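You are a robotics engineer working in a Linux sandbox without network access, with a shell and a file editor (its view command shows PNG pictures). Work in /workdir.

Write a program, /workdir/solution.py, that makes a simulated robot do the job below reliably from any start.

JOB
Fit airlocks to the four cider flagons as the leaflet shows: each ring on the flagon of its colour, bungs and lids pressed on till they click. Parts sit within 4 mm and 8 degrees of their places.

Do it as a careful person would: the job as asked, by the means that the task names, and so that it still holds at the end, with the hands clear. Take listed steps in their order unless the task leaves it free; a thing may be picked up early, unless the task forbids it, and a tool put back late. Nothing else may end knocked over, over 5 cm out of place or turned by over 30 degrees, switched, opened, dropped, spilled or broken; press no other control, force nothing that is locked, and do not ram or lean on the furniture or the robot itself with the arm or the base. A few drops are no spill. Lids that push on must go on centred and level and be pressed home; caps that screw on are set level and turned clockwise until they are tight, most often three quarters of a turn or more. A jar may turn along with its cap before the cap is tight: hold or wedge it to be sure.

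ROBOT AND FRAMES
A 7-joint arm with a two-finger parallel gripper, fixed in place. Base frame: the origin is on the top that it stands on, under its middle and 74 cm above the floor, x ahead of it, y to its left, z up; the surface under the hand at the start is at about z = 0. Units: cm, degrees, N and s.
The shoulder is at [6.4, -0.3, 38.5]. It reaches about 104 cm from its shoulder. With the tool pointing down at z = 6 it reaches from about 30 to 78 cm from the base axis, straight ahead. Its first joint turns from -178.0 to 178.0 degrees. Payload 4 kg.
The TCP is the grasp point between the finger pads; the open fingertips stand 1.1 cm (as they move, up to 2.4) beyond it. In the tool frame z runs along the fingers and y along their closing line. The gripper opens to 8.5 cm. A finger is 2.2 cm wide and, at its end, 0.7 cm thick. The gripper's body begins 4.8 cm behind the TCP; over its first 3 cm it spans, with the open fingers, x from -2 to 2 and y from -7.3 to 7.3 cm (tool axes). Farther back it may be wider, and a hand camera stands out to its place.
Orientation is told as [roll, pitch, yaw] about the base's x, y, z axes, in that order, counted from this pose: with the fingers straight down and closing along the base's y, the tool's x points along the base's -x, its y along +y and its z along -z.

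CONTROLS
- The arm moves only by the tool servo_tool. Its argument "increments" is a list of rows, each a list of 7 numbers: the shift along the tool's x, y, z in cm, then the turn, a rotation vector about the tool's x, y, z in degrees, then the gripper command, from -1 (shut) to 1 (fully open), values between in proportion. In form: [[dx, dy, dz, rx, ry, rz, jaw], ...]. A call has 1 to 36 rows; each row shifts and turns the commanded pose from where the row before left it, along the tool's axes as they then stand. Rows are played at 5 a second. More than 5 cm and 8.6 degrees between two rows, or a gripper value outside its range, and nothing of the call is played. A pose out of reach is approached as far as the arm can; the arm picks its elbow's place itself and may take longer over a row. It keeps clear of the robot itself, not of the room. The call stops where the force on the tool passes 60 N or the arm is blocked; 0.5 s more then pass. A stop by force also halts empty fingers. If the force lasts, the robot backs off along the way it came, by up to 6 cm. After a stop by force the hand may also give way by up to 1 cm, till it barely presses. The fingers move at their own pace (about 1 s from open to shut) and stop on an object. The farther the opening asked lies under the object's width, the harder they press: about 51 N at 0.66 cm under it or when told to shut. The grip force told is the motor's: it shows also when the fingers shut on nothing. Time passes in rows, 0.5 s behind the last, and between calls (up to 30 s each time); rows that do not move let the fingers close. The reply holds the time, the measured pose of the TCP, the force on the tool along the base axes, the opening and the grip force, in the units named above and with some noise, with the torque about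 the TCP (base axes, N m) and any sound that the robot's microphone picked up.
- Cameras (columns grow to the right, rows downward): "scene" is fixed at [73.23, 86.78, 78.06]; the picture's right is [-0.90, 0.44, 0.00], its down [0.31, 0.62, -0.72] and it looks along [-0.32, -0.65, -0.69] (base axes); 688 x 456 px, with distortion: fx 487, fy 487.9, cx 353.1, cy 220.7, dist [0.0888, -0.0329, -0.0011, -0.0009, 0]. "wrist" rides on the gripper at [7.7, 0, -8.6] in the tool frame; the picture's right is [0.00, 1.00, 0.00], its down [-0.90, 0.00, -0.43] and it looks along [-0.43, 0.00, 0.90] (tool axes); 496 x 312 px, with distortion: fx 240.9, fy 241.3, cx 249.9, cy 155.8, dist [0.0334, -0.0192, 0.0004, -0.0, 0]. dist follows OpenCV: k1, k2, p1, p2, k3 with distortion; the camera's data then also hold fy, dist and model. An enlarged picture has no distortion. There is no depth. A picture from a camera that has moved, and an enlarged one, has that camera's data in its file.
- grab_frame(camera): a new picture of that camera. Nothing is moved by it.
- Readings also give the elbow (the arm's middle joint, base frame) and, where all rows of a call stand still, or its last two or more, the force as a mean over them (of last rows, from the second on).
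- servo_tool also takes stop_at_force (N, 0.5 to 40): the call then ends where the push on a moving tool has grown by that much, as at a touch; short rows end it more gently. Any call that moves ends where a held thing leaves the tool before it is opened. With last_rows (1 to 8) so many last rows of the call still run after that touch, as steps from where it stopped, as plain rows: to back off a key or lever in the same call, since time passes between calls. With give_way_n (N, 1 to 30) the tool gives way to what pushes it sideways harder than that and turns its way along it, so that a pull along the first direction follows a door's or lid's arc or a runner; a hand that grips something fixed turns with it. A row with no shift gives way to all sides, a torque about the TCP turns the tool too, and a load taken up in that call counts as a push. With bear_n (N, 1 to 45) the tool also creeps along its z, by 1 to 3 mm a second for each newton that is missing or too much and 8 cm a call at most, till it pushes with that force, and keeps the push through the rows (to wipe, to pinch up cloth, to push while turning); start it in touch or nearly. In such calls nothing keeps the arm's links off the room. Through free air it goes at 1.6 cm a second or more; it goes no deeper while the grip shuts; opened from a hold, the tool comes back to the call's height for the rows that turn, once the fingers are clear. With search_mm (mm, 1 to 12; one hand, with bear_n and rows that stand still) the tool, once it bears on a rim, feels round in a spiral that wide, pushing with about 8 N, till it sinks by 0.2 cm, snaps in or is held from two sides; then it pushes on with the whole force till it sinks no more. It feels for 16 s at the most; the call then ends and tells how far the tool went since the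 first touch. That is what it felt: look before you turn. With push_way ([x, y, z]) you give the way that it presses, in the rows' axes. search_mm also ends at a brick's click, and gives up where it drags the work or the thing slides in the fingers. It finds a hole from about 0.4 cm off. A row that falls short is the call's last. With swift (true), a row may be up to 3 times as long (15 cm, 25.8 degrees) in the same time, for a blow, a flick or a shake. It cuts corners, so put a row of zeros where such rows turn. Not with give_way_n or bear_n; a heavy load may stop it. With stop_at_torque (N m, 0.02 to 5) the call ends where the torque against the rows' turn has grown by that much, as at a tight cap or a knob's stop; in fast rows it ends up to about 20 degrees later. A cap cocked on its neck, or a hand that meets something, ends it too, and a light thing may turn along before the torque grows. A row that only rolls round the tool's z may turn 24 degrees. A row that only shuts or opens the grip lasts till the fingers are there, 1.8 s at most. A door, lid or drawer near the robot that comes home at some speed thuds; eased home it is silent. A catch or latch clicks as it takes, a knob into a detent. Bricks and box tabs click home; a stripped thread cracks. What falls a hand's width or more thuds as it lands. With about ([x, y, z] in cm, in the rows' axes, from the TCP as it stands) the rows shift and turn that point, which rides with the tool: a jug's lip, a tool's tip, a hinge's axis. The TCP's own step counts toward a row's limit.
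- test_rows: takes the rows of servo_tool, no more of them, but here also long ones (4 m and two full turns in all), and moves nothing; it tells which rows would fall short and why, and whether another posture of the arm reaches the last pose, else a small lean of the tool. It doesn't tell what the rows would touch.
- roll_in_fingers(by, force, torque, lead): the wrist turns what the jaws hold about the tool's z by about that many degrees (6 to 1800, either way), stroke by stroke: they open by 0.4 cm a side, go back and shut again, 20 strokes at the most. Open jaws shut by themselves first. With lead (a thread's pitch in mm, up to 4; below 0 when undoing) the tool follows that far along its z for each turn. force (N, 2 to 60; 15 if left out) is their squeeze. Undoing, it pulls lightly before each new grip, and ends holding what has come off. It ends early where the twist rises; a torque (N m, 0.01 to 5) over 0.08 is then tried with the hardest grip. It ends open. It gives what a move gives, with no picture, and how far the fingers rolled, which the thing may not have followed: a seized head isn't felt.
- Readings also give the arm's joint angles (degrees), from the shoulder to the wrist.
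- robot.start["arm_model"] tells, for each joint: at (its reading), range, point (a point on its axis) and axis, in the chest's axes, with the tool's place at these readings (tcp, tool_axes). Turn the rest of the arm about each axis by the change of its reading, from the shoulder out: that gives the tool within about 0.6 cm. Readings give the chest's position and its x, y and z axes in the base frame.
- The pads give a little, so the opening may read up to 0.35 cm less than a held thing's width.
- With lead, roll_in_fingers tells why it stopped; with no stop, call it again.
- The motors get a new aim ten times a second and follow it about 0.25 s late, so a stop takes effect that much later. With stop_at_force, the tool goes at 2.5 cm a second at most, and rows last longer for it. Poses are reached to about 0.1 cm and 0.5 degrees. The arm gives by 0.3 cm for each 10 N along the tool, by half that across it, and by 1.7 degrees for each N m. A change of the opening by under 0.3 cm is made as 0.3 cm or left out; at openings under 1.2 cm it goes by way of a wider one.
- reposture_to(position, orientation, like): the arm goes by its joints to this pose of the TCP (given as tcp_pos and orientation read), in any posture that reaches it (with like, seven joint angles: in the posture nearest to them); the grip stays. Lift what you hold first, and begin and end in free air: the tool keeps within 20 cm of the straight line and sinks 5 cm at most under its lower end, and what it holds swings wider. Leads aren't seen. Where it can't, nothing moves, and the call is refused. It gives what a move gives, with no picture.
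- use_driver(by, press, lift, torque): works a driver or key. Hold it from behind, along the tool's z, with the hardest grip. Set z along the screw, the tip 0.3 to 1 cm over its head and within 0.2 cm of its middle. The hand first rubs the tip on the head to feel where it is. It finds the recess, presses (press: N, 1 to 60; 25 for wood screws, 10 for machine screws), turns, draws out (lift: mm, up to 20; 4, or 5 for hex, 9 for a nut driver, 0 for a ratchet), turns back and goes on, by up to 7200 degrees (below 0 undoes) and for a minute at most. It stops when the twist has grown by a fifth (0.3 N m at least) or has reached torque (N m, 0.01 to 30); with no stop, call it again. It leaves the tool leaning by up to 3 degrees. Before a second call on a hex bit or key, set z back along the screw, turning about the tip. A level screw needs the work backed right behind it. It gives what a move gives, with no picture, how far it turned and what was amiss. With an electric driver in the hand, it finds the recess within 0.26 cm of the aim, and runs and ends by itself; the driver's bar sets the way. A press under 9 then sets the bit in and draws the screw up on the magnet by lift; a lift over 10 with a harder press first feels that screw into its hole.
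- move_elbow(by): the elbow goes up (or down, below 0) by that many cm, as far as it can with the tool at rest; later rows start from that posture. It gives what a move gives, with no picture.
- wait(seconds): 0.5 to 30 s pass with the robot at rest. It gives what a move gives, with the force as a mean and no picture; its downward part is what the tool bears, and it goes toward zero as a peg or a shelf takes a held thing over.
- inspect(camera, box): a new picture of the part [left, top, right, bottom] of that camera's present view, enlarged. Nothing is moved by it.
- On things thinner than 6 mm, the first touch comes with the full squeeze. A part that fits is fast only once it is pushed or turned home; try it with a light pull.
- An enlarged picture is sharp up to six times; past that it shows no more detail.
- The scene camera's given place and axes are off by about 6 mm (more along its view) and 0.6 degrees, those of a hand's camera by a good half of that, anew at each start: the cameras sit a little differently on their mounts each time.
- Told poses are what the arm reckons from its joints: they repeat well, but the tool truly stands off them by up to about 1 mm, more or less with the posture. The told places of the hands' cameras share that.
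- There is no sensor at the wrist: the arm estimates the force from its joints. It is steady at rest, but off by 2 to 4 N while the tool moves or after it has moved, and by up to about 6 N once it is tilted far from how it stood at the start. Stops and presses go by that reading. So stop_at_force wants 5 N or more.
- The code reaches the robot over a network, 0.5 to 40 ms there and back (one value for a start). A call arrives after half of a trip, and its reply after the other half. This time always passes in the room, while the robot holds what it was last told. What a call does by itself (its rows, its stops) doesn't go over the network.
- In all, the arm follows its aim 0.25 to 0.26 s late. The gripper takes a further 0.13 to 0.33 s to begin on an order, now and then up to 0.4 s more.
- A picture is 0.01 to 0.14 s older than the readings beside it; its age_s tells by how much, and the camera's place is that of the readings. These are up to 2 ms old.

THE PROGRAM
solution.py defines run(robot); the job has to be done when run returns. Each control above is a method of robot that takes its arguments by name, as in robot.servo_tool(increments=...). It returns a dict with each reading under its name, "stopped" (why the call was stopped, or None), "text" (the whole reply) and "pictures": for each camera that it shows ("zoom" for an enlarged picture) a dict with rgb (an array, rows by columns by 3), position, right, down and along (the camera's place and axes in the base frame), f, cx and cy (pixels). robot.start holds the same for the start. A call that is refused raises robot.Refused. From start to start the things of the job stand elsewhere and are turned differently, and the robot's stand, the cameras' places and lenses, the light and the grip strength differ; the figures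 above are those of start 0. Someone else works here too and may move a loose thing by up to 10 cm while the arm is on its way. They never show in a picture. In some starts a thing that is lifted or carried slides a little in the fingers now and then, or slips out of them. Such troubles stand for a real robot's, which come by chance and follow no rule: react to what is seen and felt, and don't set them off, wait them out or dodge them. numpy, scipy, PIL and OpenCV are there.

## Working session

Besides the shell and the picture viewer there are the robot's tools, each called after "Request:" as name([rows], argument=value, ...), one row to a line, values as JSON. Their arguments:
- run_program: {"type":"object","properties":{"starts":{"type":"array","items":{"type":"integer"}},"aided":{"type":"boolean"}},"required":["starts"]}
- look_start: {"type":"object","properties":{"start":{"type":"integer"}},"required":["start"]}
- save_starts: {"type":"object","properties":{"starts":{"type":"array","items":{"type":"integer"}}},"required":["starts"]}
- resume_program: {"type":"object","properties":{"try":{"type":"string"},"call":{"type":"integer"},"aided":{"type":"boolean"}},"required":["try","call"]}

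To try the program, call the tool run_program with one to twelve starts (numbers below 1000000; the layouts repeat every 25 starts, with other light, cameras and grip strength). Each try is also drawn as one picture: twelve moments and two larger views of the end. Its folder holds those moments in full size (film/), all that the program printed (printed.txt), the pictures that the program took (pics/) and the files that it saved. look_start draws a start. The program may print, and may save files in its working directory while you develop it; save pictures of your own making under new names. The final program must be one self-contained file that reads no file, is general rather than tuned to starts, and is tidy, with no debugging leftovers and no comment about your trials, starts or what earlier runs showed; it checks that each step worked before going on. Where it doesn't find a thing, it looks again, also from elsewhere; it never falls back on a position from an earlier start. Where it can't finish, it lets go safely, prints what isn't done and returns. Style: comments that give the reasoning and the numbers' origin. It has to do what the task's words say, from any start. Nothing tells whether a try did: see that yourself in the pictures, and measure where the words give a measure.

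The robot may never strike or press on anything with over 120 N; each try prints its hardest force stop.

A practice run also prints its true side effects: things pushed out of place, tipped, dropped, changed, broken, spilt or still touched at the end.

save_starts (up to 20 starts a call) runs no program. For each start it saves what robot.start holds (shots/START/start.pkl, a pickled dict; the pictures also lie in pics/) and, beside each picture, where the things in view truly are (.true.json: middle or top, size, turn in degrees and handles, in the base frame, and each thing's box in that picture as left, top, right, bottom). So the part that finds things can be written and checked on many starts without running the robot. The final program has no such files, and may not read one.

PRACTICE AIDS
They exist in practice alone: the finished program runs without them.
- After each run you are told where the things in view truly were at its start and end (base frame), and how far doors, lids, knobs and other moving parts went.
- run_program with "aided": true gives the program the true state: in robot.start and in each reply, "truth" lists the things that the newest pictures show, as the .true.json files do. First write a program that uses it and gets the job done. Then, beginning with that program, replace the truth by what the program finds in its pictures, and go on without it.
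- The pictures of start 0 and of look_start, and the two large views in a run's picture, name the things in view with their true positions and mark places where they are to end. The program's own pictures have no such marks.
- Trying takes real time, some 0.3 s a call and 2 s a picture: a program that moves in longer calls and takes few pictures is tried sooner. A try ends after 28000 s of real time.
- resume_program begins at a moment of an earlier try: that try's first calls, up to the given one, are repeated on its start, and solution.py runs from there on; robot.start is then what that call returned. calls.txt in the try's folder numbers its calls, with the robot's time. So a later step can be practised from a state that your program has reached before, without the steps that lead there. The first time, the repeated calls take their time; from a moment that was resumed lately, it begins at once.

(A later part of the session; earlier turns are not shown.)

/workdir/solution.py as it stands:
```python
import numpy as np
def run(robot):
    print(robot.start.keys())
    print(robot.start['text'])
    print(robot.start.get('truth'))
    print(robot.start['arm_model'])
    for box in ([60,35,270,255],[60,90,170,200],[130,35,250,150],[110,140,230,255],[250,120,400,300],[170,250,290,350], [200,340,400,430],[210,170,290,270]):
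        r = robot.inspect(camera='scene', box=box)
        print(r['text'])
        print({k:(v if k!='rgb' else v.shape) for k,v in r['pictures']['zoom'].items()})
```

View /workdir/runs/002_start0/pics/001_zoom.png

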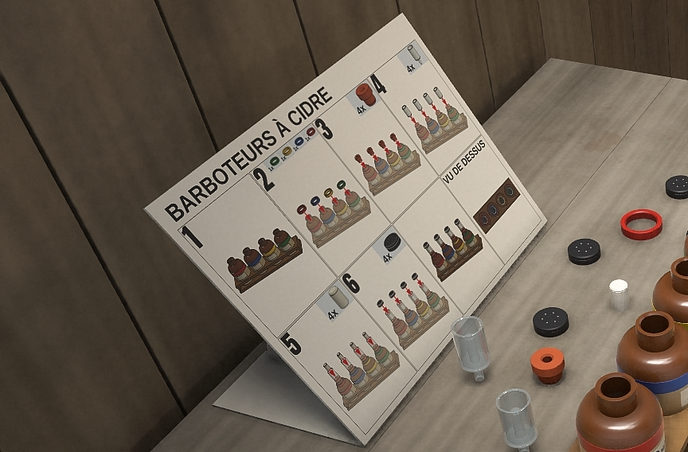

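View /workdir/runs/002_start0/pics/002_zoom.png

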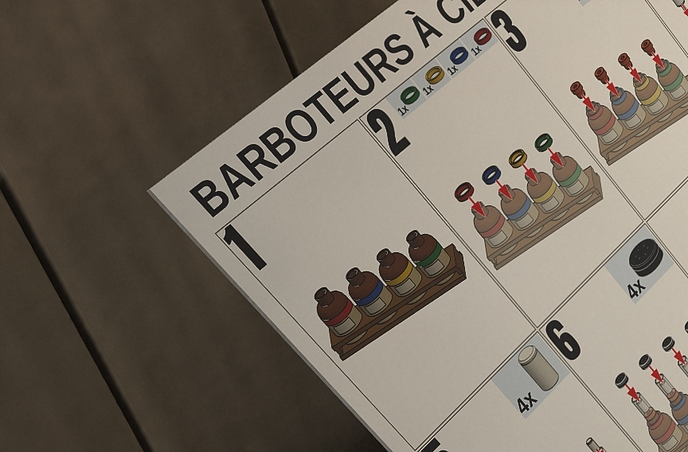

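View /workdir/runs/002_start0/pics/003_zoom.png

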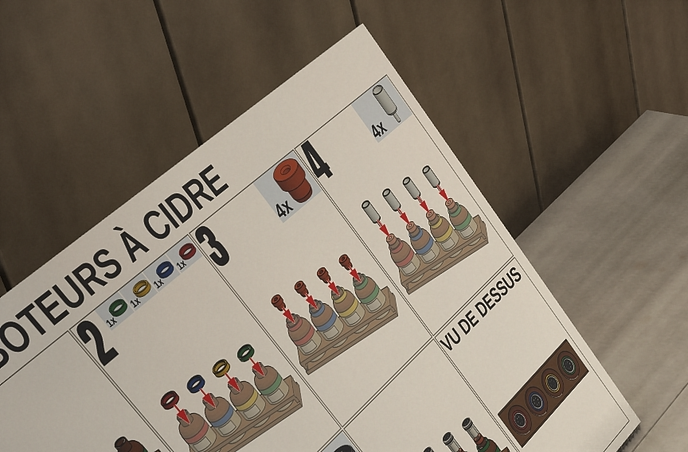

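View /workdir/runs/002_start0/pics/004_zoom.png

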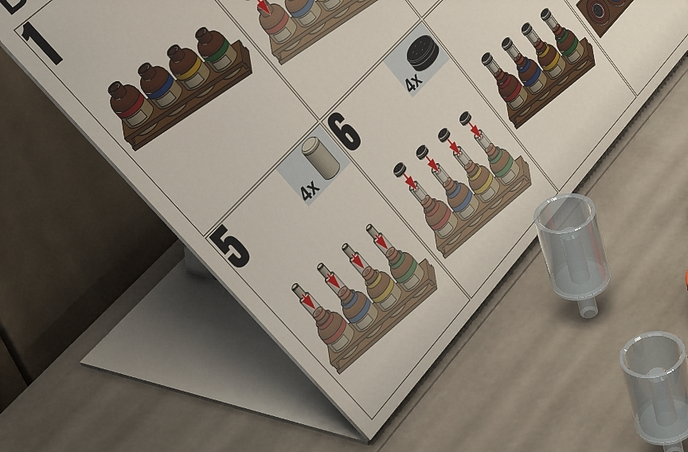

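View /workdir/runs/002_start0/pics/005_zoom.png

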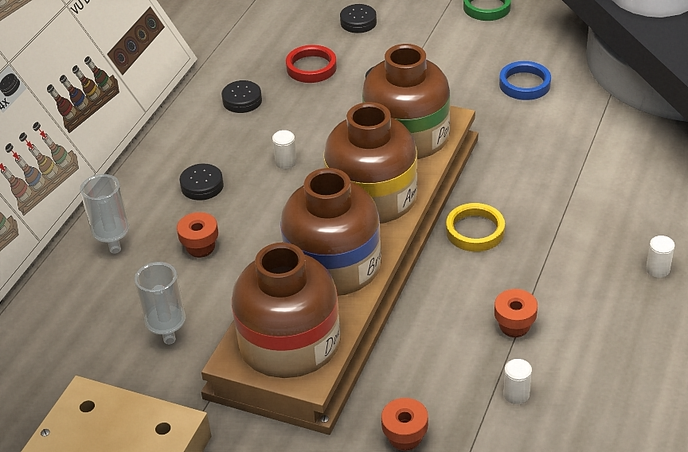

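View /workdir/runs/002_start0/pics/007_zoom.png

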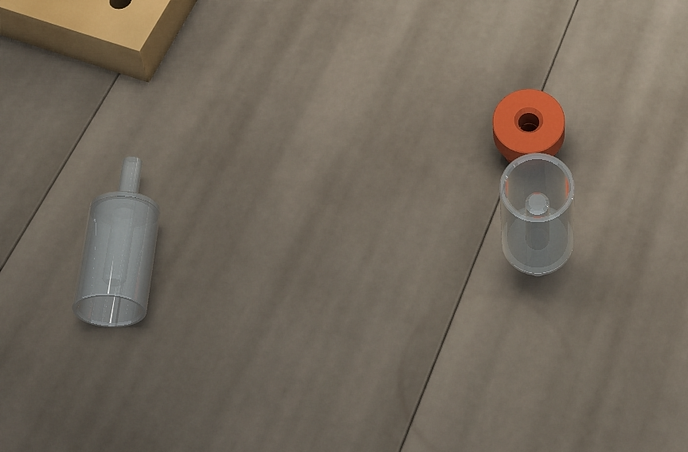

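View /workdir/runs/002_start0/film.png

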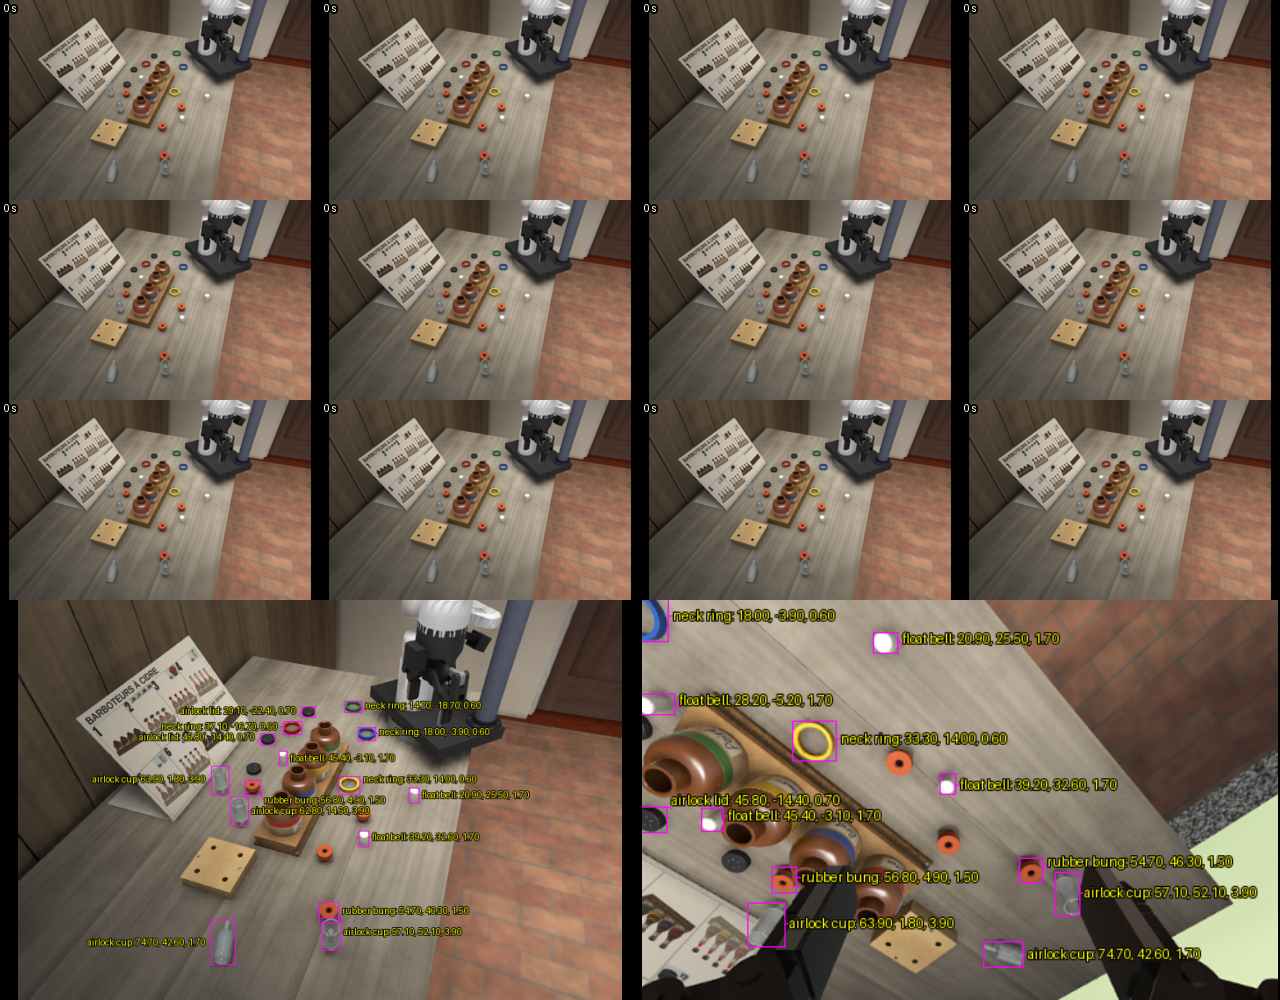

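```bash
cd /workdir; cat > /tmp/m.py <<'EOF'
import pickle, json, numpy as np, cv2
ims=[]
for s in range(13):
    d=pickle.load(open(f'shots/{s}/start.pkl','rb'))
    ims.append(d['pictures']['scene']['rgb'])
    print(s, d['tcp_pos'], d['orientation'], d['joint angles'], d['pictures']['scene']['position'], d['pictures']['scene']['rgb'].shape, d['pictures']['wrist']['rgb'].shape,d['pictures']['wrist']['f'])
    t=json.load(open(f'shots/{s}/pics/000_scene.true.json'))['things']
    for x in sorted(t,key=lambda x:x['name']): print('   ',x['name'],x['centre'],x['size'],x['yaw'],x['tilt'])
for k in range(3):
    g=np.vstack([np.hstack(ims[1+4*k:3+4*k]),np.hstack(ims[3+4*k:5+4*k])])
    cv2.imwrite(f'/tmp/g{k}.png',g[:,:,::-1])
EOF
python3 /tmp/m.py
```

```text
0 [29.71, 35.11, 35.74] [0.0, 0.0, 0.0] [52.5, 18.4, -4.5, 93.6, 1.5, 68.0, 122.7] [73.23 86.78 78.06] (456, 688, 3) (312, 496, 3) 240.9
    airlock cup [62.8, 14.6, 3.9] [3.4, 3.4, 7.8] 31.0 0
    airlock cup [74.7, 42.6, 1.7] [3.4, 3.4, 7.8] -24.0 90
    airlock cup [63.9, 1.8, 3.9] [3.4, 3.4, 7.8] -55.0 0
    airlock cup [57.1, 52.1, 3.9] [3.4, 3.4, 7.8] -142.0 0
    airlock lid [45.8, -14.4, 0.7] [4.1, 4.1, 1.3] 150.0 0
    airlock lid [29.1, -22.4, 0.7] [4.1, 4.1, 1.3] -140.0 0
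    float bell [20.9, 25.5, 1.7] [2.1, 2.1, 3.3] 18.0 0
    float bell [45.4, -3.1, 1.7] [2.1, 2.1, 3.3] 49.0 0
    float bell [39.2, 32.6, 1.7] [2.1, 2.1, 3.3] -23.0 0
    float bell [28.2, -5.2, 1.7] [2.1, 2.1, 3.3] 77.0 0
    neck ring [37.1, -16.7, 0.6] [5.2, 5.2, 1.2] 121.0 0
    neck ring [18.0, -3.9, 0.6] [5.2, 5.2, 1.2] 55.0 0
    neck ring [33.3, 14.0, 0.6] [5.2, 5.2, 1.2] 152.0 0
    neck ring [14.7, -18.7, 0.6] [5.2, 5.2, 1.2] -36.0 0
    rubber bung [56.8, 4.9, 1.5] [3.5, 3.5, 2.9] 83.0 0
    rubber bung [54.7, 46.3, 1.5] [3.5, 3.5, 2.9] 125.0 0
1 [43.32, 25.7, 31.14] [0.0, 0.0, 0.0] [19.5, 26.5, -21.9, 92.7, 10.7, 62.9, 135.8] [75.03 73.56 83.45] (456, 688, 3) (312, 496, 3) 240.9
    airlock cup [35.2, 35.4, 3.9] [3.4, 3.4, 7.8] -24.0 0
    airlock cup [70.6, 13.0, 1.7] [3.4, 3.4, 7.8] -42.0 90
    airlock cup [64.3, 9.1, 3.9] [3.4, 3.4, 7.8] 16.0 0
    airlock cup [69.7, 5.7, 3.9] [3.4, 3.4, 7.8] 155.0 0
    airlock lid [53.0, -11.2, 0.7] [4.1, 4.1, 1.3] 81.0 0
    airlock lid [24.0, -21.6, 0.7] [4.1, 4.1, 1.3] 58.0 0
    float bell [71.7, 44.2, 1.7] [2.1, 2.1, 3.3] -89.0 0
    float bell [56.5, -1.6, 1.7] [2.1, 2.1, 3.3] 30.0 0
    float bell [33.6, -6.9, 1.7] [2.1, 2.1, 3.3] -145.0 0
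    float bell [34.3, 8.3, 1.7] [2.1, 2.1, 3.3] 85.0 0
    neck ring [45.4, -29.1, 0.6] [5.2, 5.2, 1.2] -64.0 0
    neck ring [28.5, 26.7, 0.6] [5.2, 5.2, 1.2] -140.0 0
    neck ring [40.6, 17.0, 0.6] [5.2, 5.2, 1.2] -125.0 0
    neck ring [39.6, -18.0, 0.6] [5.2, 5.2, 1.2] -127.0 0
    rubber bung [67.3, 32.3, 1.5] [3.5, 3.5, 2.9] -48.0 0
    rubber bung [49.8, 28.3, 1.5] [3.5, 3.5, 2.9] -71.0 0
2 [27.69, -40.85, 33.42] [0.0, 0.0, 0.1] [-58.8, 24.3, 5.1, 89.0, -2.3, 66.7, -115.7] [133.71  23.81 107.58] (456, 688, 3) (312, 496, 3) 240.9
    airlock cup [41.0, 4.8, 3.9] [3.4, 3.4, 7.8] 38.0 0
    airlock cup [44.4, -12.0, 3.9] [3.4, 3.4, 7.8] 156.0 0
    airlock cup [42.2, -39.2, 3.9] [3.4, 3.4, 7.8] 12.0 0
    airlock cup [76.4, -27.2, 3.9] [3.4, 3.4, 7.8] -99.0 0
    airlock lid [6.0, -36.4, 0.7] [4.1, 4.1, 1.3] 122.0 0
    airlock lid [16.1, -35.3, 0.7] [4.1, 4.1, 1.3] -34.0 0
    float bell [45.2, -30.9, 1.7] [2.1, 2.1, 3.3] 4.0 0
    float bell [34.1, -42.9, 1.7] [2.1, 2.1, 3.3] -136.0 0
    float bell [44.3, -6.2, 1.7] [2.1, 2.1, 3.3] 36.0 0
    float bell [35.8, -13.5, 1.7] [2.1, 2.1, 3.3] -145.0 0
    neck ring [-11.9, -37.5, 0.6] [5.2, 5.2, 1.2] -168.0 0
    neck ring [25.8, -41.4, 0.6] [5.2, 5.2, 1.2] -136.0 0
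    neck ring [7.8, -15.7, 0.6] [5.2, 5.2, 1.2] 86.0 0
    rubber bung [48.2, 6.2, 1.5] [3.5, 3.5, 2.9] -113.0 0
    rubber bung [50.0, -38.2, 1.5] [3.5, 3.5, 2.9] 0.0 0
    rubber bung [77.1, -33.8, 1.5] [3.5, 3.5, 2.9] 119.0 0
3 [46.91, 27.48, 39.31] [0.1, -0.1, 0.0] [23.6, 27.1, -16.7, 74.7, 7.6, 79.2, 140.0] [80.64 82.23 81.32] (456, 688, 3) (312, 496, 3) 240.9
    airlock cup [64.8, 8.4, 3.9] [3.4, 3.4, 7.8] 128.0 0
    airlock cup [54.1, 40.0, 3.9] [3.4, 3.4, 7.8] -172.0 0
    airlock cup [67.7, 33.8, 1.7] [3.4, 3.4, 7.8] 22.0 90
    airlock cup [47.4, 29.7, 3.9] [3.4, 3.4, 7.8] 52.0 0
    airlock lid [54.6, -8.2, 0.7] [4.1, 4.1, 1.3] 30.0 0
    airlock lid [27.4, -4.3, 0.7] [4.1, 4.1, 1.3] -32.0 0
    float bell [66.9, 43.8, 1.7] [2.1, 2.1, 3.3] -131.0 0
    float bell [41.2, 24.8, 1.7] [2.1, 2.1, 3.3] -28.0 0
    float bell [55.2, 28.7, 1.7] [2.1, 2.1, 3.3] -131.0 0
    float bell [50.0, -4.3, 1.7] [2.1, 2.1, 3.3] 57.0 0
    neck ring [35.1, -14.5, 0.6] [5.2, 5.2, 1.2] 176.0 0
    neck ring [35.7, 15.8, 0.6] [5.2, 5.2, 1.2] 166.0 0
    neck ring [30.7, -30.8, 0.6] [5.2, 5.2, 1.2] -81.0 0
    neck ring [57.6, 0.1, 0.6] [5.2, 5.2, 1.2] 168.0 0
    rubber bung [66.4, 50.1, 1.5] [3.5, 3.5, 2.9] 56.0 0
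    rubber bung [68.8, -2.5, 1.5] [3.5, 3.5, 2.9] 93.0 0
4 [50.08, 0.73, 37.75] [0.0, 0.0, -0.1] [-42.3, 48.6, -90.2, 86.3, 48.7, 92.6, 134.8] [ 71.78 108.63 113.97] (456, 688, 3) (312, 496, 3) 240.9
    airlock cup [69.4, 53.7, 3.9] [3.4, 3.4, 7.8] -47.0 0
    airlock cup [63.4, 20.4, 3.9] [3.4, 3.4, 7.8] 70.0 0
    airlock cup [83.4, 28.6, 3.9] [3.4, 3.4, 7.8] -175.0 0
    airlock cup [68.7, 29.9, 3.9] [3.4, 3.4, 7.8] -98.0 0
    airlock lid [43.2, 32.5, 0.7] [4.1, 4.1, 1.3] -74.0 0
    airlock lid [56.3, 1.1, 0.7] [4.1, 4.1, 1.3] -150.0 0
    float bell [32.6, 23.4, 1.7] [2.1, 2.1, 3.3] 116.0 0
    float bell [42.0, 43.1, 1.7] [2.1, 2.1, 3.3] 93.0 0
    float bell [65.4, 10.3, 1.7] [2.1, 2.1, 3.3] 84.0 0
    float bell [60.0, 11.8, 1.7] [2.1, 2.1, 3.3] 100.0 0
    neck ring [29.5, 30.2, 0.6] [5.2, 5.2, 1.2] 143.0 0
    neck ring [39.1, -7.9, 0.6] [5.2, 5.2, 1.2] -163.0 0
    neck ring [50.3, 8.5, 0.6] [5.2, 5.2, 1.2] 104.0 0
    neck ring [44.1, 0.9, 0.6] [5.2, 5.2, 1.2] -114.0 0
    rubber bung [59.5, 47.9, 1.5] [3.5, 3.5, 2.9] -164.0 0
    rubber bung [38.1, 36.9, 1.5] [3.5, 3.5, 2.9] -92.0 0
5 [44.24, -26.77, 29.7] [-0.1, -0.1, -0.1] [-21.9, 27.5, 19.7, 92.6, -10.2, 61.5, -135.7] [81.12 68.29 74.8 ] (456, 688, 3) (312, 496, 3) 240.9
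    airlock cup [84.6, 3.5, 3.9] [3.4, 3.4, 7.8] -156.0 0
    airlock cup [54.3, -0.8, 3.9] [3.4, 3.4, 7.8] 55.0 0
    airlock cup [75.9, 25.7, 1.7] [3.4, 3.4, 7.8] 134.0 90
    airlock cup [60.5, -5.3, 3.9] [3.4, 3.4, 7.8] -152.0 0
    airlock lid [19.6, -7.8, 0.7] [4.1, 4.1, 1.3] 66.0 0
    airlock lid [49.3, -8.9, 0.7] [4.1, 4.1, 1.3] 176.0 0
    float bell [28.9, 16.9, 1.7] [2.1, 2.1, 3.3] -14.0 0
    float bell [53.9, 20.4, 1.7] [2.1, 2.1, 3.3] -56.0 0
    float bell [47.8, -20.4, 1.7] [2.1, 2.1, 3.3] -51.0 0
    float bell [43.3, -5.9, 1.7] [2.1, 2.1, 3.3] 152.0 0
    neck ring [43.0, -14.9, 0.6] [5.2, 5.2, 1.2] 125.0 0
    neck ring [21.4, -17.5, 0.6] [5.2, 5.2, 1.2] 176.0 0
    neck ring [17.4, 2.9, 0.6] [5.2, 5.2, 1.2] -87.0 0
    neck ring [14.1, -29.8, 0.6] [5.2, 5.2, 1.2] 28.0 0
    rubber bung [58.2, 31.9, 1.5] [3.5, 3.5, 2.9] -145.0 0
    rubber bung [48.2, 31.2, 1.5] [3.5, 3.5, 2.9] 103.0 0
6 [38.93, 31.88, 30.63] [0.0, 0.1, 0.0] [37.6, 26.1, -9.3, 92.3, 4.6, 62.0, 131.9] [75.76 67.25 89.57] (456, 688, 3) (312, 496, 3) 240.9
    airlock cup [72.2, 39.8, 3.9] [3.4, 3.4, 7.8] 75.0 0
    airlock cup [62.2, 42.0, 3.9] [3.4, 3.4, 7.8] -145.0 0
    airlock cup [52.5, 23.2, 3.9] [3.4, 3.4, 7.8] 4.0 0
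    airlock cup [80.8, 9.6, 3.9] [3.4, 3.4, 7.8] -27.0 0
    airlock lid [21.3, 12.3, 0.7] [4.1, 4.1, 1.3] 87.0 0
    airlock lid [47.9, -8.3, 0.7] [4.1, 4.1, 1.3] 123.0 0
    float bell [26.4, -14.8, 1.7] [2.1, 2.1, 3.3] 26.0 0
    float bell [51.7, -19.1, 1.7] [2.1, 2.1, 3.3] -155.0 0
    float bell [60.5, 23.9, 1.7] [2.1, 2.1, 3.3] 164.0 0
    float bell [47.6, -21.0, 1.7] [2.1, 2.1, 3.3] 152.0 0
    neck ring [37.4, 16.8, 0.6] [5.2, 5.2, 1.2] 179.0 0
    neck ring [16.5, -9.5, 0.6] [5.2, 5.2, 1.2] -130.0 0
    neck ring [21.1, -17.8, 0.6] [5.2, 5.2, 1.2] -128.0 0
    neck ring [21.1, -32.3, 0.6] [5.2, 5.2, 1.2] -166.0 0
    rubber bung [62.8, 3.5, 1.5] [3.5, 3.5, 2.9] -135.0 0
    rubber bung [42.7, 31.6, 1.5] [3.5, 3.5, 2.9] -154.0 0
7 [53.42, -10.16, 37.2] [0.0, -0.1, 0.1] [17.9, 30.8, 50.3, 81.1, -23.7, 78.9, -147.1] [124.76  32.55  87.53] (456, 688, 3) (312, 496, 3) 240.9
    airlock cup [35.4, -7.2, 1.7] [3.4, 3.4, 7.8] 52.0 90
    airlock cup [57.8, 3.1, 3.9] [3.4, 3.4, 7.8] -175.0 0
    airlock cup [30.8, 15.4, 3.9] [3.4, 3.4, 7.8] 24.0 0
    airlock cup [36.1, 23.9, 3.9] [3.4, 3.4, 7.8] 135.0 0
    airlock lid [75.4, 4.2, 0.7] [4.1, 4.1, 1.3] 55.0 0
    airlock lid [77.2, 54.7, 0.7] [4.1, 4.1, 1.3] 112.0 0
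    float bell [44.9, -20.6, 1.7] [2.1, 2.1, 3.3] 143.0 0
    float bell [59.3, 9.9, 1.7] [2.1, 2.1, 3.3] -140.0 0
    float bell [67.9, 7.2, 1.7] [2.1, 2.1, 3.3] -93.0 0
    float bell [67.2, -7.6, 1.7] [2.1, 2.1, 3.3] 112.0 0
    neck ring [81.0, 26.0, 0.6] [5.2, 5.2, 1.2] 51.0 0
    neck ring [70.1, 41.5, 0.6] [5.2, 5.2, 1.2] 72.0 0
    neck ring [58.7, 44.0, 0.6] [5.2, 5.2, 1.2] -94.0 0
    neck ring [83.5, 38.0, 0.6] [5.2, 5.2, 1.2] -100.0 0
    rubber bung [36.1, -12.2, 1.5] [3.5, 3.5, 2.9] 75.0 0
    rubber bung [42.2, -7.3, 1.5] [3.5, 3.5, 2.9] -136.0 0
8 [47.51, 16.83, 36.46] [0.1, -0.1, -0.1] [-8.2, 27.9, -46.6, 87.0, 20.7, 73.9, 139.1] [ 71.75  92.79 120.08] (456, 688, 3) (312, 496, 3) 240.9
    airlock cup [76.5, 43.4, 3.9] [3.4, 3.4, 7.8] 72.0 0
    airlock cup [62.1, 5.8, 3.9] [3.4, 3.4, 7.8] -138.0 0
    airlock cup [49.4, 33.6, 3.9] [3.4, 3.4, 7.8] 136.0 0
    airlock cup [67.7, 33.6, 3.9] [3.4, 3.4, 7.8] -34.0 0
    airlock lid [40.1, -16.2, 0.7] [4.1, 4.1, 1.3] -110.0 0
    airlock lid [24.6, -22.7, 0.7] [4.1, 4.1, 1.3] -43.0 0
    float bell [73.1, 6.2, 1.7] [2.1, 2.1, 3.3] 81.0 0
    float bell [67.6, 2.6, 1.7] [2.1, 2.1, 3.3] 0.0 0
    float bell [57.0, 36.3, 1.7] [2.1, 2.1, 3.3] -157.0 0
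    float bell [40.7, -8.2, 1.7] [2.1, 2.1, 3.3] 16.0 0
    neck ring [53.3, -13.3, 0.6] [5.2, 5.2, 1.2] 137.0 0
    neck ring [19.3, -3.5, 0.6] [5.2, 5.2, 1.2] -166.0 0
    neck ring [45.7, 25.2, 0.6] [5.2, 5.2, 1.2] 104.0 0
    neck ring [46.8, -23.4, 0.6] [5.2, 5.2, 1.2] 97.0 0
    rubber bung [61.1, 40.0, 1.5] [3.5, 3.5, 2.9] -99.0 0
    rubber bung [68.2, 42.5, 1.5] [3.5, 3.5, 2.9] -179.0 0
9 [13.97, 44.17, 30.5] [0.0, 0.0, 0.0] [74.3, 24.8, -7.5, 94.5, 3.6, 60.9, 97.1] [74.67 94.09 77.47] (456, 688, 3) (312, 496, 3) 240.9
    airlock cup [83.7, 29.2, 3.9] [3.4, 3.4, 7.8] 21.0 0
    airlock cup [37.1, 43.3, 3.9] [3.4, 3.4, 7.8] -108.0 0
    airlock cup [40.8, 30.5, 3.9] [3.4, 3.4, 7.8] -43.0 0
    airlock cup [53.8, 8.6, 3.9] [3.4, 3.4, 7.8] -143.0 0
    airlock lid [14.4, 5.7, 0.7] [4.1, 4.1, 1.3] 28.0 0
    airlock lid [54.5, -0.3, 0.7] [4.1, 4.1, 1.3] 12.0 0
    float bell [48.0, 11.0, 1.7] [2.1, 2.1, 3.3] -86.0 0
    float bell [26.1, 30.4, 1.7] [2.1, 2.1, 3.3] -27.0 0
    float bell [24.2, 23.2, 1.7] [2.1, 2.1, 3.3] -177.0 0
    float bell [45.4, 6.8, 1.7] [2.1, 2.1, 3.3] 164.0 0
    neck ring [33.9, -4.2, 0.6] [5.2, 5.2, 1.2] 146.0 0
    neck ring [44.2, -24.6, 0.6] [5.2, 5.2, 1.2] 138.0 0
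    neck ring [21.0, 14.3, 0.6] [5.2, 5.2, 1.2] -83.0 0
    neck ring [31.2, -13.5, 0.6] [5.2, 5.2, 1.2] 28.0 0
    rubber bung [47.8, 47.6, 1.5] [3.5, 3.5, 2.9] -33.0 0
    rubber bung [53.7, 43.4, 1.5] [3.5, 3.5, 2.9] -143.0 0
10 [56.51, -2.13, 34.53] [0.0, 0.0, 0.1] [24.7, 34.3, 47.3, 79.8, -25.2, 76.7, -156.6] [ 54.55 120.91 114.32] (456, 688, 3) (312, 496, 3) 240.9
    airlock cup [73.2, 42.9, 3.9] [3.4, 3.4, 7.8] 109.0 0
    airlock cup [56.5, 52.4, 3.9] [3.4, 3.4, 7.8] -135.0 0
    airlock cup [86.9, 24.3, 3.9] [3.4, 3.4, 7.8] -111.0 0
    airlock cup [63.6, 40.9, 3.9] [3.4, 3.4, 7.8] 147.0 0
    airlock lid [37.8, -4.7, 0.7] [4.1, 4.1, 1.3] -28.0 0
    airlock lid [28.8, -10.6, 0.7] [4.1, 4.1, 1.3] -46.0 0
    float bell [38.8, 18.5, 1.7] [2.1, 2.1, 3.3] 108.0 0
    float bell [52.2, 2.4, 1.7] [2.1, 2.1, 3.3] 83.0 0
    float bell [52.3, -4.9, 1.7] [2.1, 2.1, 3.3] -103.0 0
    float bell [41.2, 36.2, 1.7] [2.1, 2.1, 3.3] -152.0 0
    neck ring [47.9, -25.4, 0.6] [5.2, 5.2, 1.2] -149.0 0
    neck ring [37.1, 26.7, 0.6] [5.2, 5.2, 1.2] 111.0 0
    neck ring [30.1, 22.3, 0.6] [5.2, 5.2, 1.2] -141.0 0
    neck ring [40.9, -15.0, 0.6] [5.2, 5.2, 1.2] 76.0 0
    rubber bung [54.3, 42.4, 1.5] [3.5, 3.5, 2.9] -64.0 0
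    rubber bung [65.4, 17.5, 1.5] [3.5, 3.5, 2.9] -169.0 0
11 [45.23, -11.44, 39.11] [0.0, -0.1, -0.1] [21.9, 18.7, 52.2, 93.4, -15.2, 75.3, -147.3] [42.25 69.44 91.26] (456, 688, 3) (312, 496, 3) 240.9
    airlock cup [35.9, 25.5, 3.9] [3.4, 3.4, 7.8] -56.0 0
    airlock cup [72.5, 29.2, 3.9] [3.4, 3.4, 7.8] -172.0 0
    airlock cup [53.2, 26.5, 3.9] [3.4, 3.4, 7.8] 117.0 0
    airlock cup [49.7, 33.0, 3.9] [3.4, 3.4, 7.8] -155.0 0
    airlock lid [15.9, 9.3, 0.7] [4.1, 4.1, 1.3] -90.0 0
    airlock lid [49.3, -8.5, 0.7] [4.1, 4.1, 1.3] -29.0 0
    float bell [63.3, 27.4, 1.7] [2.1, 2.1, 3.3] 74.0 0
    float bell [20.2, -11.8, 1.7] [2.1, 2.1, 3.3] 160.0 0
    float bell [33.7, 15.5, 1.7] [2.1, 2.1, 3.3] 19.0 0
    float bell [41.5, -16.7, 1.7] [2.1, 2.1, 3.3] -4.0 0
    neck ring [23.4, -37.0, 0.6] [5.2, 5.2, 1.2] -84.0 0
    neck ring [35.3, -24.2, 0.6] [5.2, 5.2, 1.2] -12.0 0
    neck ring [22.0, -1.2, 0.6] [5.2, 5.2, 1.2] -8.0 0
    rubber bung [53.9, 36.8, 1.5] [3.5, 3.5, 2.9] -41.0 0
    rubber bung [42.8, 21.7, 1.5] [3.5, 3.5, 2.9] 91.0 0
    rubber bung [76.7, 9.1, 1.5] [3.5, 3.5, 2.9] -12.0 0
12 [37.13, -30.67, 36.68] [0.0, -0.1, 0.0] [-42.2, 19.4, 3.6, 90.2, -1.4, 70.4, -133.9] [ 51.98  88.65 118.32] (456, 688, 3) (312, 496, 3) 240.9
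    airlock cup [51.7, 26.8, 3.9] [3.4, 3.4, 7.8] -70.0 0
    airlock cup [57.7, -7.5, 3.9] [3.4, 3.4, 7.8] -36.0 0
    airlock cup [77.3, 2.2, 3.9] [3.4, 3.4, 7.8] 102.0 0
    airlock cup [69.5, 19.9, 3.9] [3.4, 3.4, 7.8] -130.0 0
    airlock lid [42.5, -24.0, 0.7] [4.1, 4.1, 1.3] 37.0 0
    airlock lid [15.2, -27.5, 0.7] [4.1, 4.1, 1.3] 111.0 0
    float bell [47.5, 18.4, 1.7] [2.1, 2.1, 3.3] 1.0 0
    float bell [64.2, -3.3, 1.7] [2.1, 2.1, 3.3] 98.0 0
    float bell [54.4, -0.1, 1.7] [2.1, 2.1, 3.3] 159.0 0
    float bell [37.6, -17.7, 1.7] [2.1, 2.1, 3.3] -56.0 0
    neck ring [43.1, -13.8, 0.6] [5.2, 5.2, 1.2] 50.0 0
    neck ring [17.8, 1.2, 0.6] [5.2, 5.2, 1.2] -45.0 0
    neck ring [31.5, -24.4, 0.6] [5.2, 5.2, 1.2] -168.0 0
    neck ring [33.7, -33.4, 0.6] [5.2, 5.2, 1.2] 135.0 0
    rubber bung [42.5, 24.0, 1.5] [3.5, 3.5, 2.9] -13.0 0
    rubber bung [49.6, -8.5, 1.5] [3.5, 3.5, 2.9] 10.0 0
```

View /tmp/g0.png

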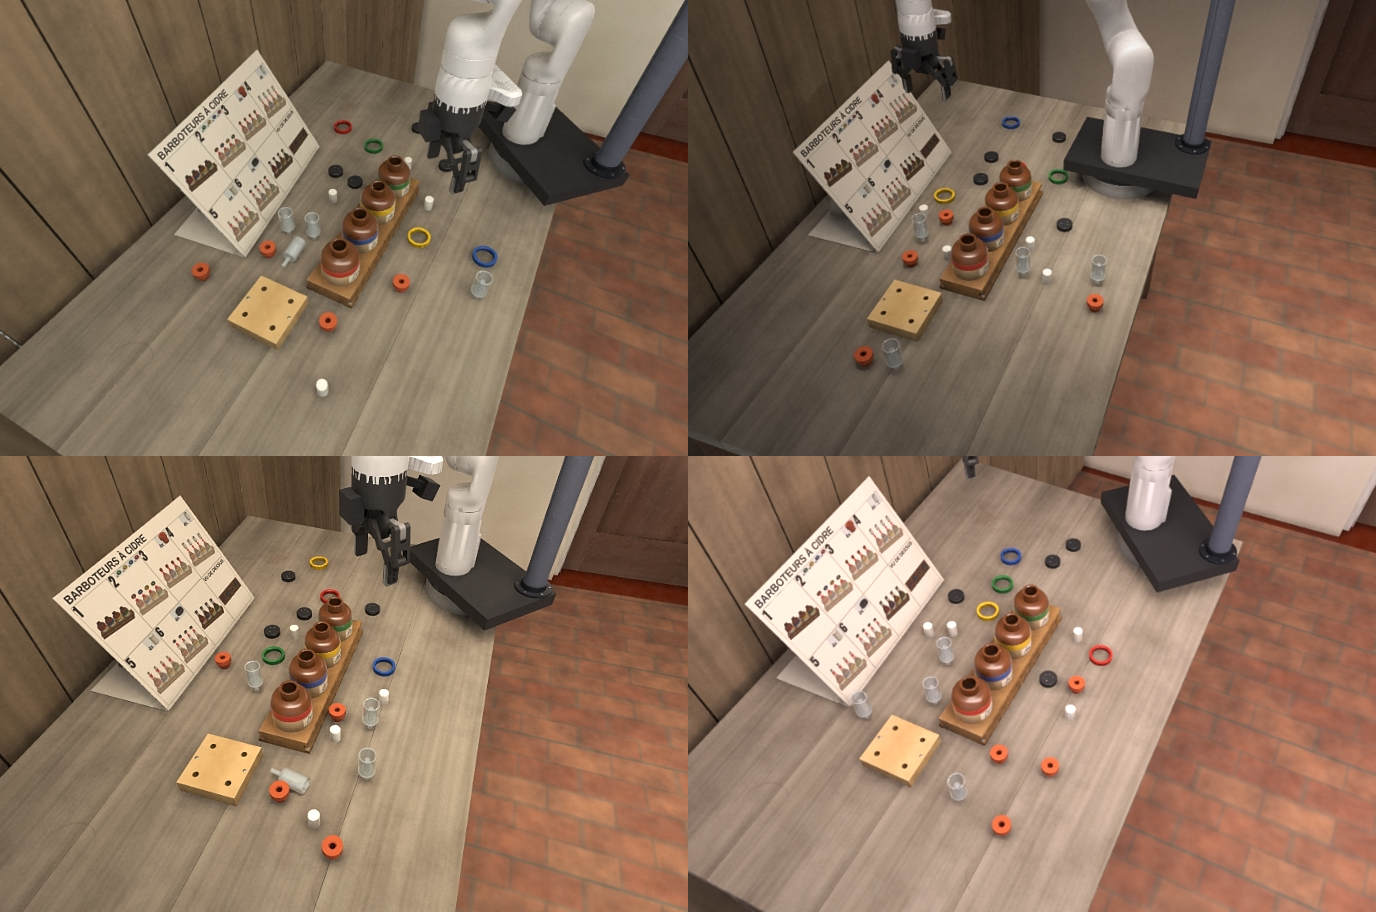

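View /tmp/g1.png

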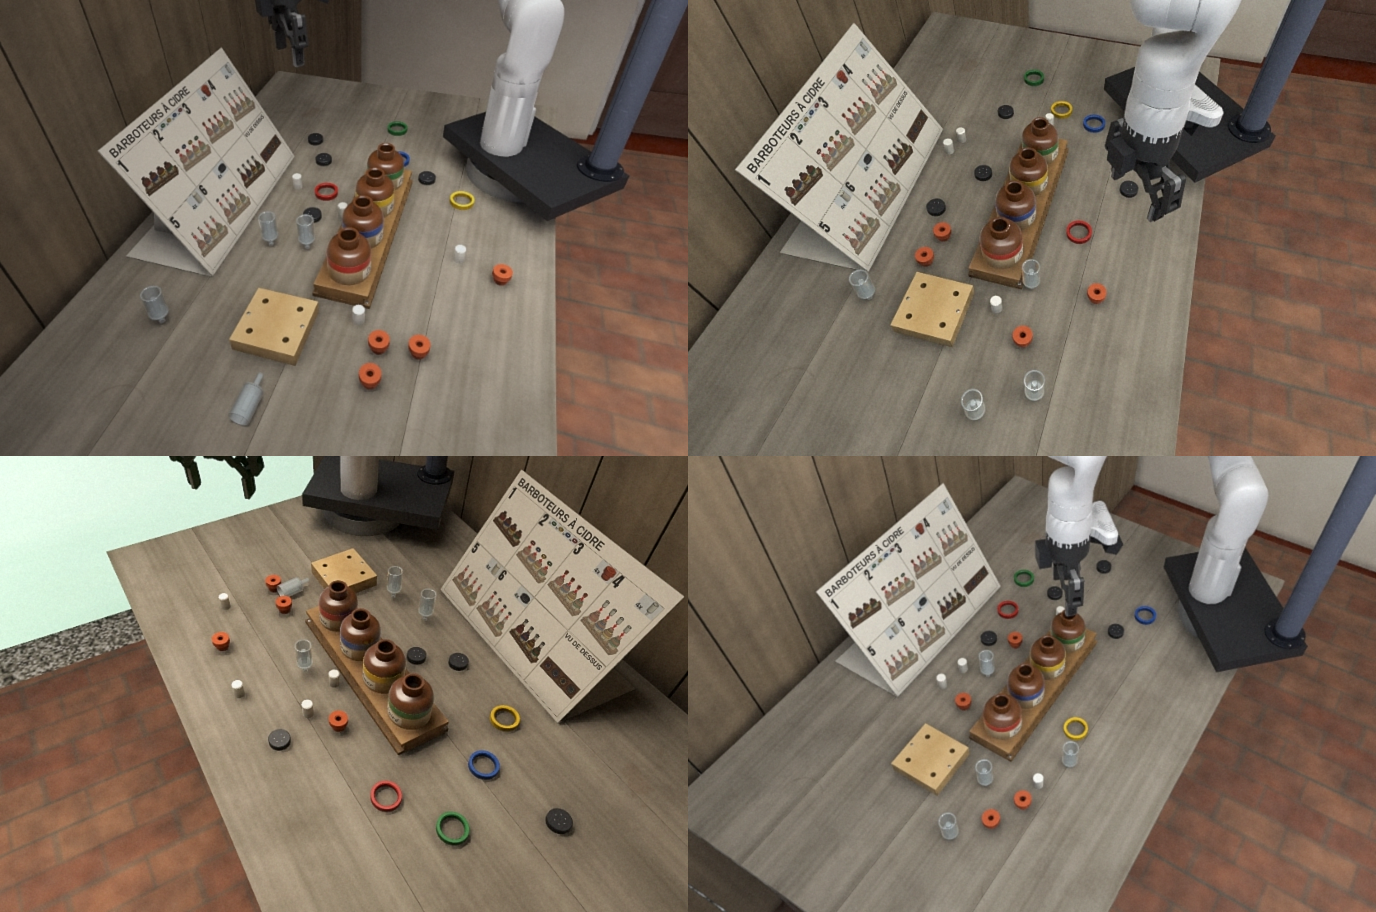

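View /tmp/g2.png

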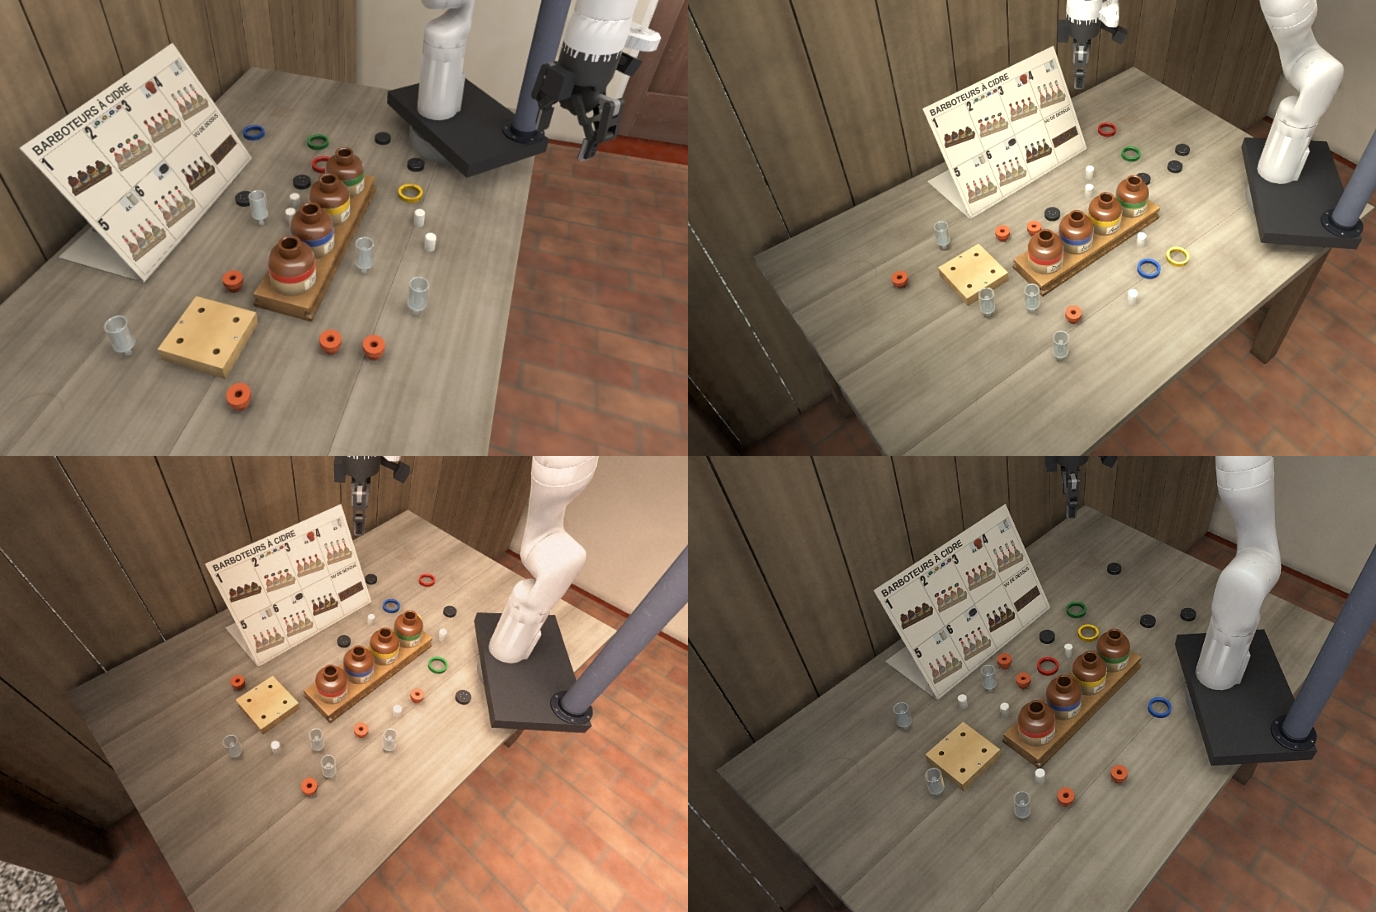

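```bash
cd /workdir; mkdir -p dev; cat > dev/base.py <<'EOF'
import numpy as np, cv2, pickle, time
from scipy.spatial.transform import Rotation as Rot
DOWN = np.diag([-1.0, 1.0, -1.0])
def pose_of(r):
    return np.array(r['tcp_pos'], float), Rot.from_euler('xyz', r['orientation'], degrees=True).as_matrix() @ DOWN
def rpy(R):
    return Rot.from_matrix(R @ DOWN).as_euler('xyz', degrees=True)
def rows_to(p0, R0, p1, R1, jaw, step=4.0, turn=8.0):
    rv = Rot.from_matrix(R0.T @ R1).as_rotvec()
    n = int(max(1, np.ceil(np.linalg.norm(p1-p0)/step), np.ceil(np.degrees(np.linalg.norm(rv))/turn)))
    rows=[]; R=R0.copy(); dR=Rot.from_rotvec(rv/n).as_matrix()
    for i in range(n):
        rows.append([*(R.T@(p1-p0)/n), *np.degrees(rv/n), jaw]); R=R@dR
    return [[float(v) for v in r] for r in rows]
def tool(yaw, tilt=0):
    return Rot.from_euler('z', yaw, degrees=True).as_matrix() @ Rot.from_euler('y', -tilt, degrees=True).as_matrix() @ DOWN
class B:
    def __init__(s, robot):
        s.robot=robot; s.r=robot.start; s.jaw=1.0
    def go(s, p, R, **k):
        p0,R0=pose_of(s.r)
        rows=rows_to(p0,R0,np.array(p,float),R,s.jaw)
        for i in range(0,len(rows),36):
            t=time.time()
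            s.r=s.robot.servo_tool(increments=rows[i:i+36], **k)
        p1,R1=pose_of(s.r)
        print('go',np.round(p,2),'err',np.round(p1-p,2),np.round(np.degrees(Rot.from_matrix(R1@R.T).as_rotvec()),2),s.r['stopped'],s.r['joint angles'],'dt',round(time.time()-t,2),list(s.r.get('pictures',{}).keys()))
        return s.r
    def zoom(s, P, half):
        p,R=pose_of(s.r)
        c=np.array([7.7,0,-8.6]); A=np.array([[0,1,0],[-.9035,0,-.4288],[-.4288,0,.9035]])
        v=A@(R.T@(np.array(P)-p)-c)
        u=249.9+240.9*v[0]/v[2]; w=155.8+241*v[1]/v[2]; h=half*241/v[2]
        r=s.robot.inspect(camera='wrist', box=[int(max(0,u-h)),int(max(0,w-h)),int(min(496,u+h)),int(min(312,w+h))])
        return r
EOF
cat dev/base.py > solution.py; cat >> solution.py <<'EOF'
def run(robot):
    b=B(robot)
    r=b.go([40,20,30],tool(0)); print(r['text']); print(r.keys())
    r=robot.grab_frame(camera='wrist'); print(r['text'], r.keys())
    r=b.go([45,15,25],tool(0))
    r=robot.grab_frame(camera='wrist')
    r=b.zoom([46,16,12],6); print(r['text'], r['pictures']['zoom']['rgb'].shape)
    r=b.go([33,14,25],tool(0))
    r=b.go([31,18,12],tool(0))
    r=b.zoom([33.3,14,.6],3.5)
    r=b.go([35,32.6,12],tool(0))
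    r=b.zoom([39.2,32.6,1.7],2.5)
    r=b.go([45,46,12],tool(0))
    r=b.zoom([54.7,46.3,1.5],2.5)
    r=b.zoom([57.1,52.1,3.9],4.5)
    r=b.go([55,46,16],tool(0))
    r=b.zoom([54.7,46.3,1.5],2.5)
    r=b.zoom([57.1,52.1,3.9],4.5)
    r=b.go([66,38,16],tool(30,10))
    r=b.zoom([74.7,42.6,1.7],5)
    r=robot.grab_frame(camera='wrist')
    print(robot.test_rows(increments=[[-20,0,0,0,0,0,1],[40,0,0,0,0,0,1]]))
EOF
```

```text
(no output)
```

Request:
run_program(starts=[0])

```text
start 0: the program ran to its end; ended at 15 s after 20 calls; force stops 0; side effects: none; picture: runs/003_start0/film.png
truly, at the start (base frame, cm): neck ring middle [37.1, -16.7, 0.6], turned 121.0 degrees; airlock cup middle [62.8, 14.6, 3.9], turned 31.0 degrees; float bell middle [20.9, 25.5, 1.7], turned 18.0 degrees; neck ring middle [18.0, -3.9, 0.6], turned 55.0 degrees; airlock cup middle [74.7, 42.6, 1.7], turned -24.0 degrees; float bell middle [45.4, -3.1, 1.7], turned 49.0 degrees; neck ring middle [33.3, 14.0, 0.6], turned 152.0 degrees; airlock cup middle [63.9, 1.8, 3.9], turned -55.0 degrees; float bell middle [39.2, 32.6, 1.7], turned -23.0 degrees; neck ring middle [14.7, -18.7, 0.6], turned -36.0 degrees; airlock cup middle [57.1, 52.1, 3.9], turned -142.0 degrees; float bell middle [28.2, -5.2, 1.7], turned 77.0 degrees; rubber bung middle [56.8, 4.9, 1.5], turned 83.0 degrees; airlock lid middle [45.8, -14.4, 0.7], turned 150.0 degrees; rubber bung middle [54.7, 46.3, 1.5], turned 125.0 degrees; airlock lid middle [29.1, -22.4, 0.7], turned -140.0 degrees
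truly, at the end (base frame, cm): neck ring middle [37.1, -16.7, 0.6], turned 121.0 degrees; float bell middle [20.9, 25.5, 1.7], turned 18.0 degrees; neck ring middle [18.0, -3.9, 0.6], turned 55.0 degrees; airlock cup middle [74.7, 42.6, 1.7], turned -24.0 degrees; float bell middle [45.4, -3.1, 1.7], turned 49.0 degrees; neck ring middle [33.3, 14.0, 0.6], turned 152.0 degrees; airlock cup middle [63.9, 1.8, 3.9], turned -55.0 degrees; float bell middle [39.2, 32.6, 1.7], turned -23.0 degrees; neck ring middle [14.7, -18.7, 0.6], turned -36.0 degrees; airlock cup middle [57.1, 52.1, 3.9], turned -142.0 degrees; rubber bung middle [54.7, 46.3, 1.5], turned 125.0 degrees; airlock lid middle [29.1, -22.4, 0.7], turned -140.0 degrees; rubber bung middle [35.8, 26.1, 1.5], turned -131.0 degrees; rubber bung middle [49.2, 32.7, 1.5], turned -6.0 degrees
go [40 20 30] err [-0.02  0.12  0.03] [0. 0. 0.] None [29.8, 18.5, -0.8, 105.2, 0.3, 56.3, 149.3] dt 0.84 []
t: 2.3
tcp_pos: [39.98, 20.12, 30.03]
orientation: [0.0, 0.0, 0.0]
ft_force: [0.1, -0.7, 0.1]
wrist_torque: [-0.02, -0.06, -0.01]
grip_width: 8.53
finger_force: 0.1
joint angles: [29.8, 18.5, -0.8, 105.2, 0.3, 56.3, 149.3]
elbow: [17.79, 6.2, 78.4]
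joints allow a turn about the tool's z of: [360.0, -30.0]
chest position: [-0.01, -0.01, 38.48]
chest axes: [[1.0, 0.0, 0.0], [0.0, 1.0, 0.0], [0.0, 0.0, 1.0]]
dict_keys(['stopped', 'text', 't', 'tcp_pos', 'orientation', 'ft_force', 'wrist_torque', 'grip_width', 'finger_force', 'joint angles', 'elbow', "joints allow a turn about the tool's z of", 'chest position', 'chest axes', 'pictures'])
taken dict_keys(['stopped', 'text', 'taken', 'pictures'])
go [45 15 25] err [ 0.   -0.04 -0.08] [ 0.1  0.2 -0. ] None [22.3, 25.4, 2.3, 105.6, -1.5, 49.2, 160.7] dt 0.44 []
2.50 times; it has an f, cx and cy of its own (312, 496, 3)
go [33 14 25] err [0.   0.03 0.05] [ 0.  -0.2  0. ] None [26.8, 12.9, -0.6, 125.4, 0.3, 41.4, 152.4] dt 0.53 []
go [31 18 12] err [ 0.08 -0.12 -0.04] [0. 0. 0.] None [35.3, 33.8, 0.1, 132.6, -0.3, 13.6, 145.1] dt 0.77 []
go [35.  32.6 12. ] err [-0.07 -0.05 -0.03] [0. 0. 0.] None [49.6, 41.2, 2.1, 108.6, -2.8, 30.2, 134.4] dt 0.76 []
go [45 46 12] err [-0.02  0.03 -0.04] [-0.2  0.1  0. ] None [51.7, 56.6, 4.2, 70.0, -4.3, 53.8, 133.2] dt 0.61 []
go [55 46 16] err [-0.06  0.08  0.09] [0. 0. 0.] None [44.2, 63.1, 3.0, 46.3, -2.9, 70.6, 138.2] dt 0.69 []
go [66 38 16] err [ 0.12 -0.05 -0.01] [0.17 0.1  0.13] None [30.1, 61.3, -5.8, 52.0, 6.3, 57.0, 174.7] dt 0.57 []
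{'stopped': None, 'text': 'would fall short: row 1, 2 (row 1: joint 7 at its end (1 is at the shoulder); short by 12.7 cm and 0.0 degrees; another posture of the arm reaches the last pose)', 'would fall short': 'row 1, 2 (row 1: joint 7 at its end (1 is at the shoulder); short by 12.7 cm and 0.0 degrees; another posture of the arm reaches the last pose)', 'pictures': {}}
```

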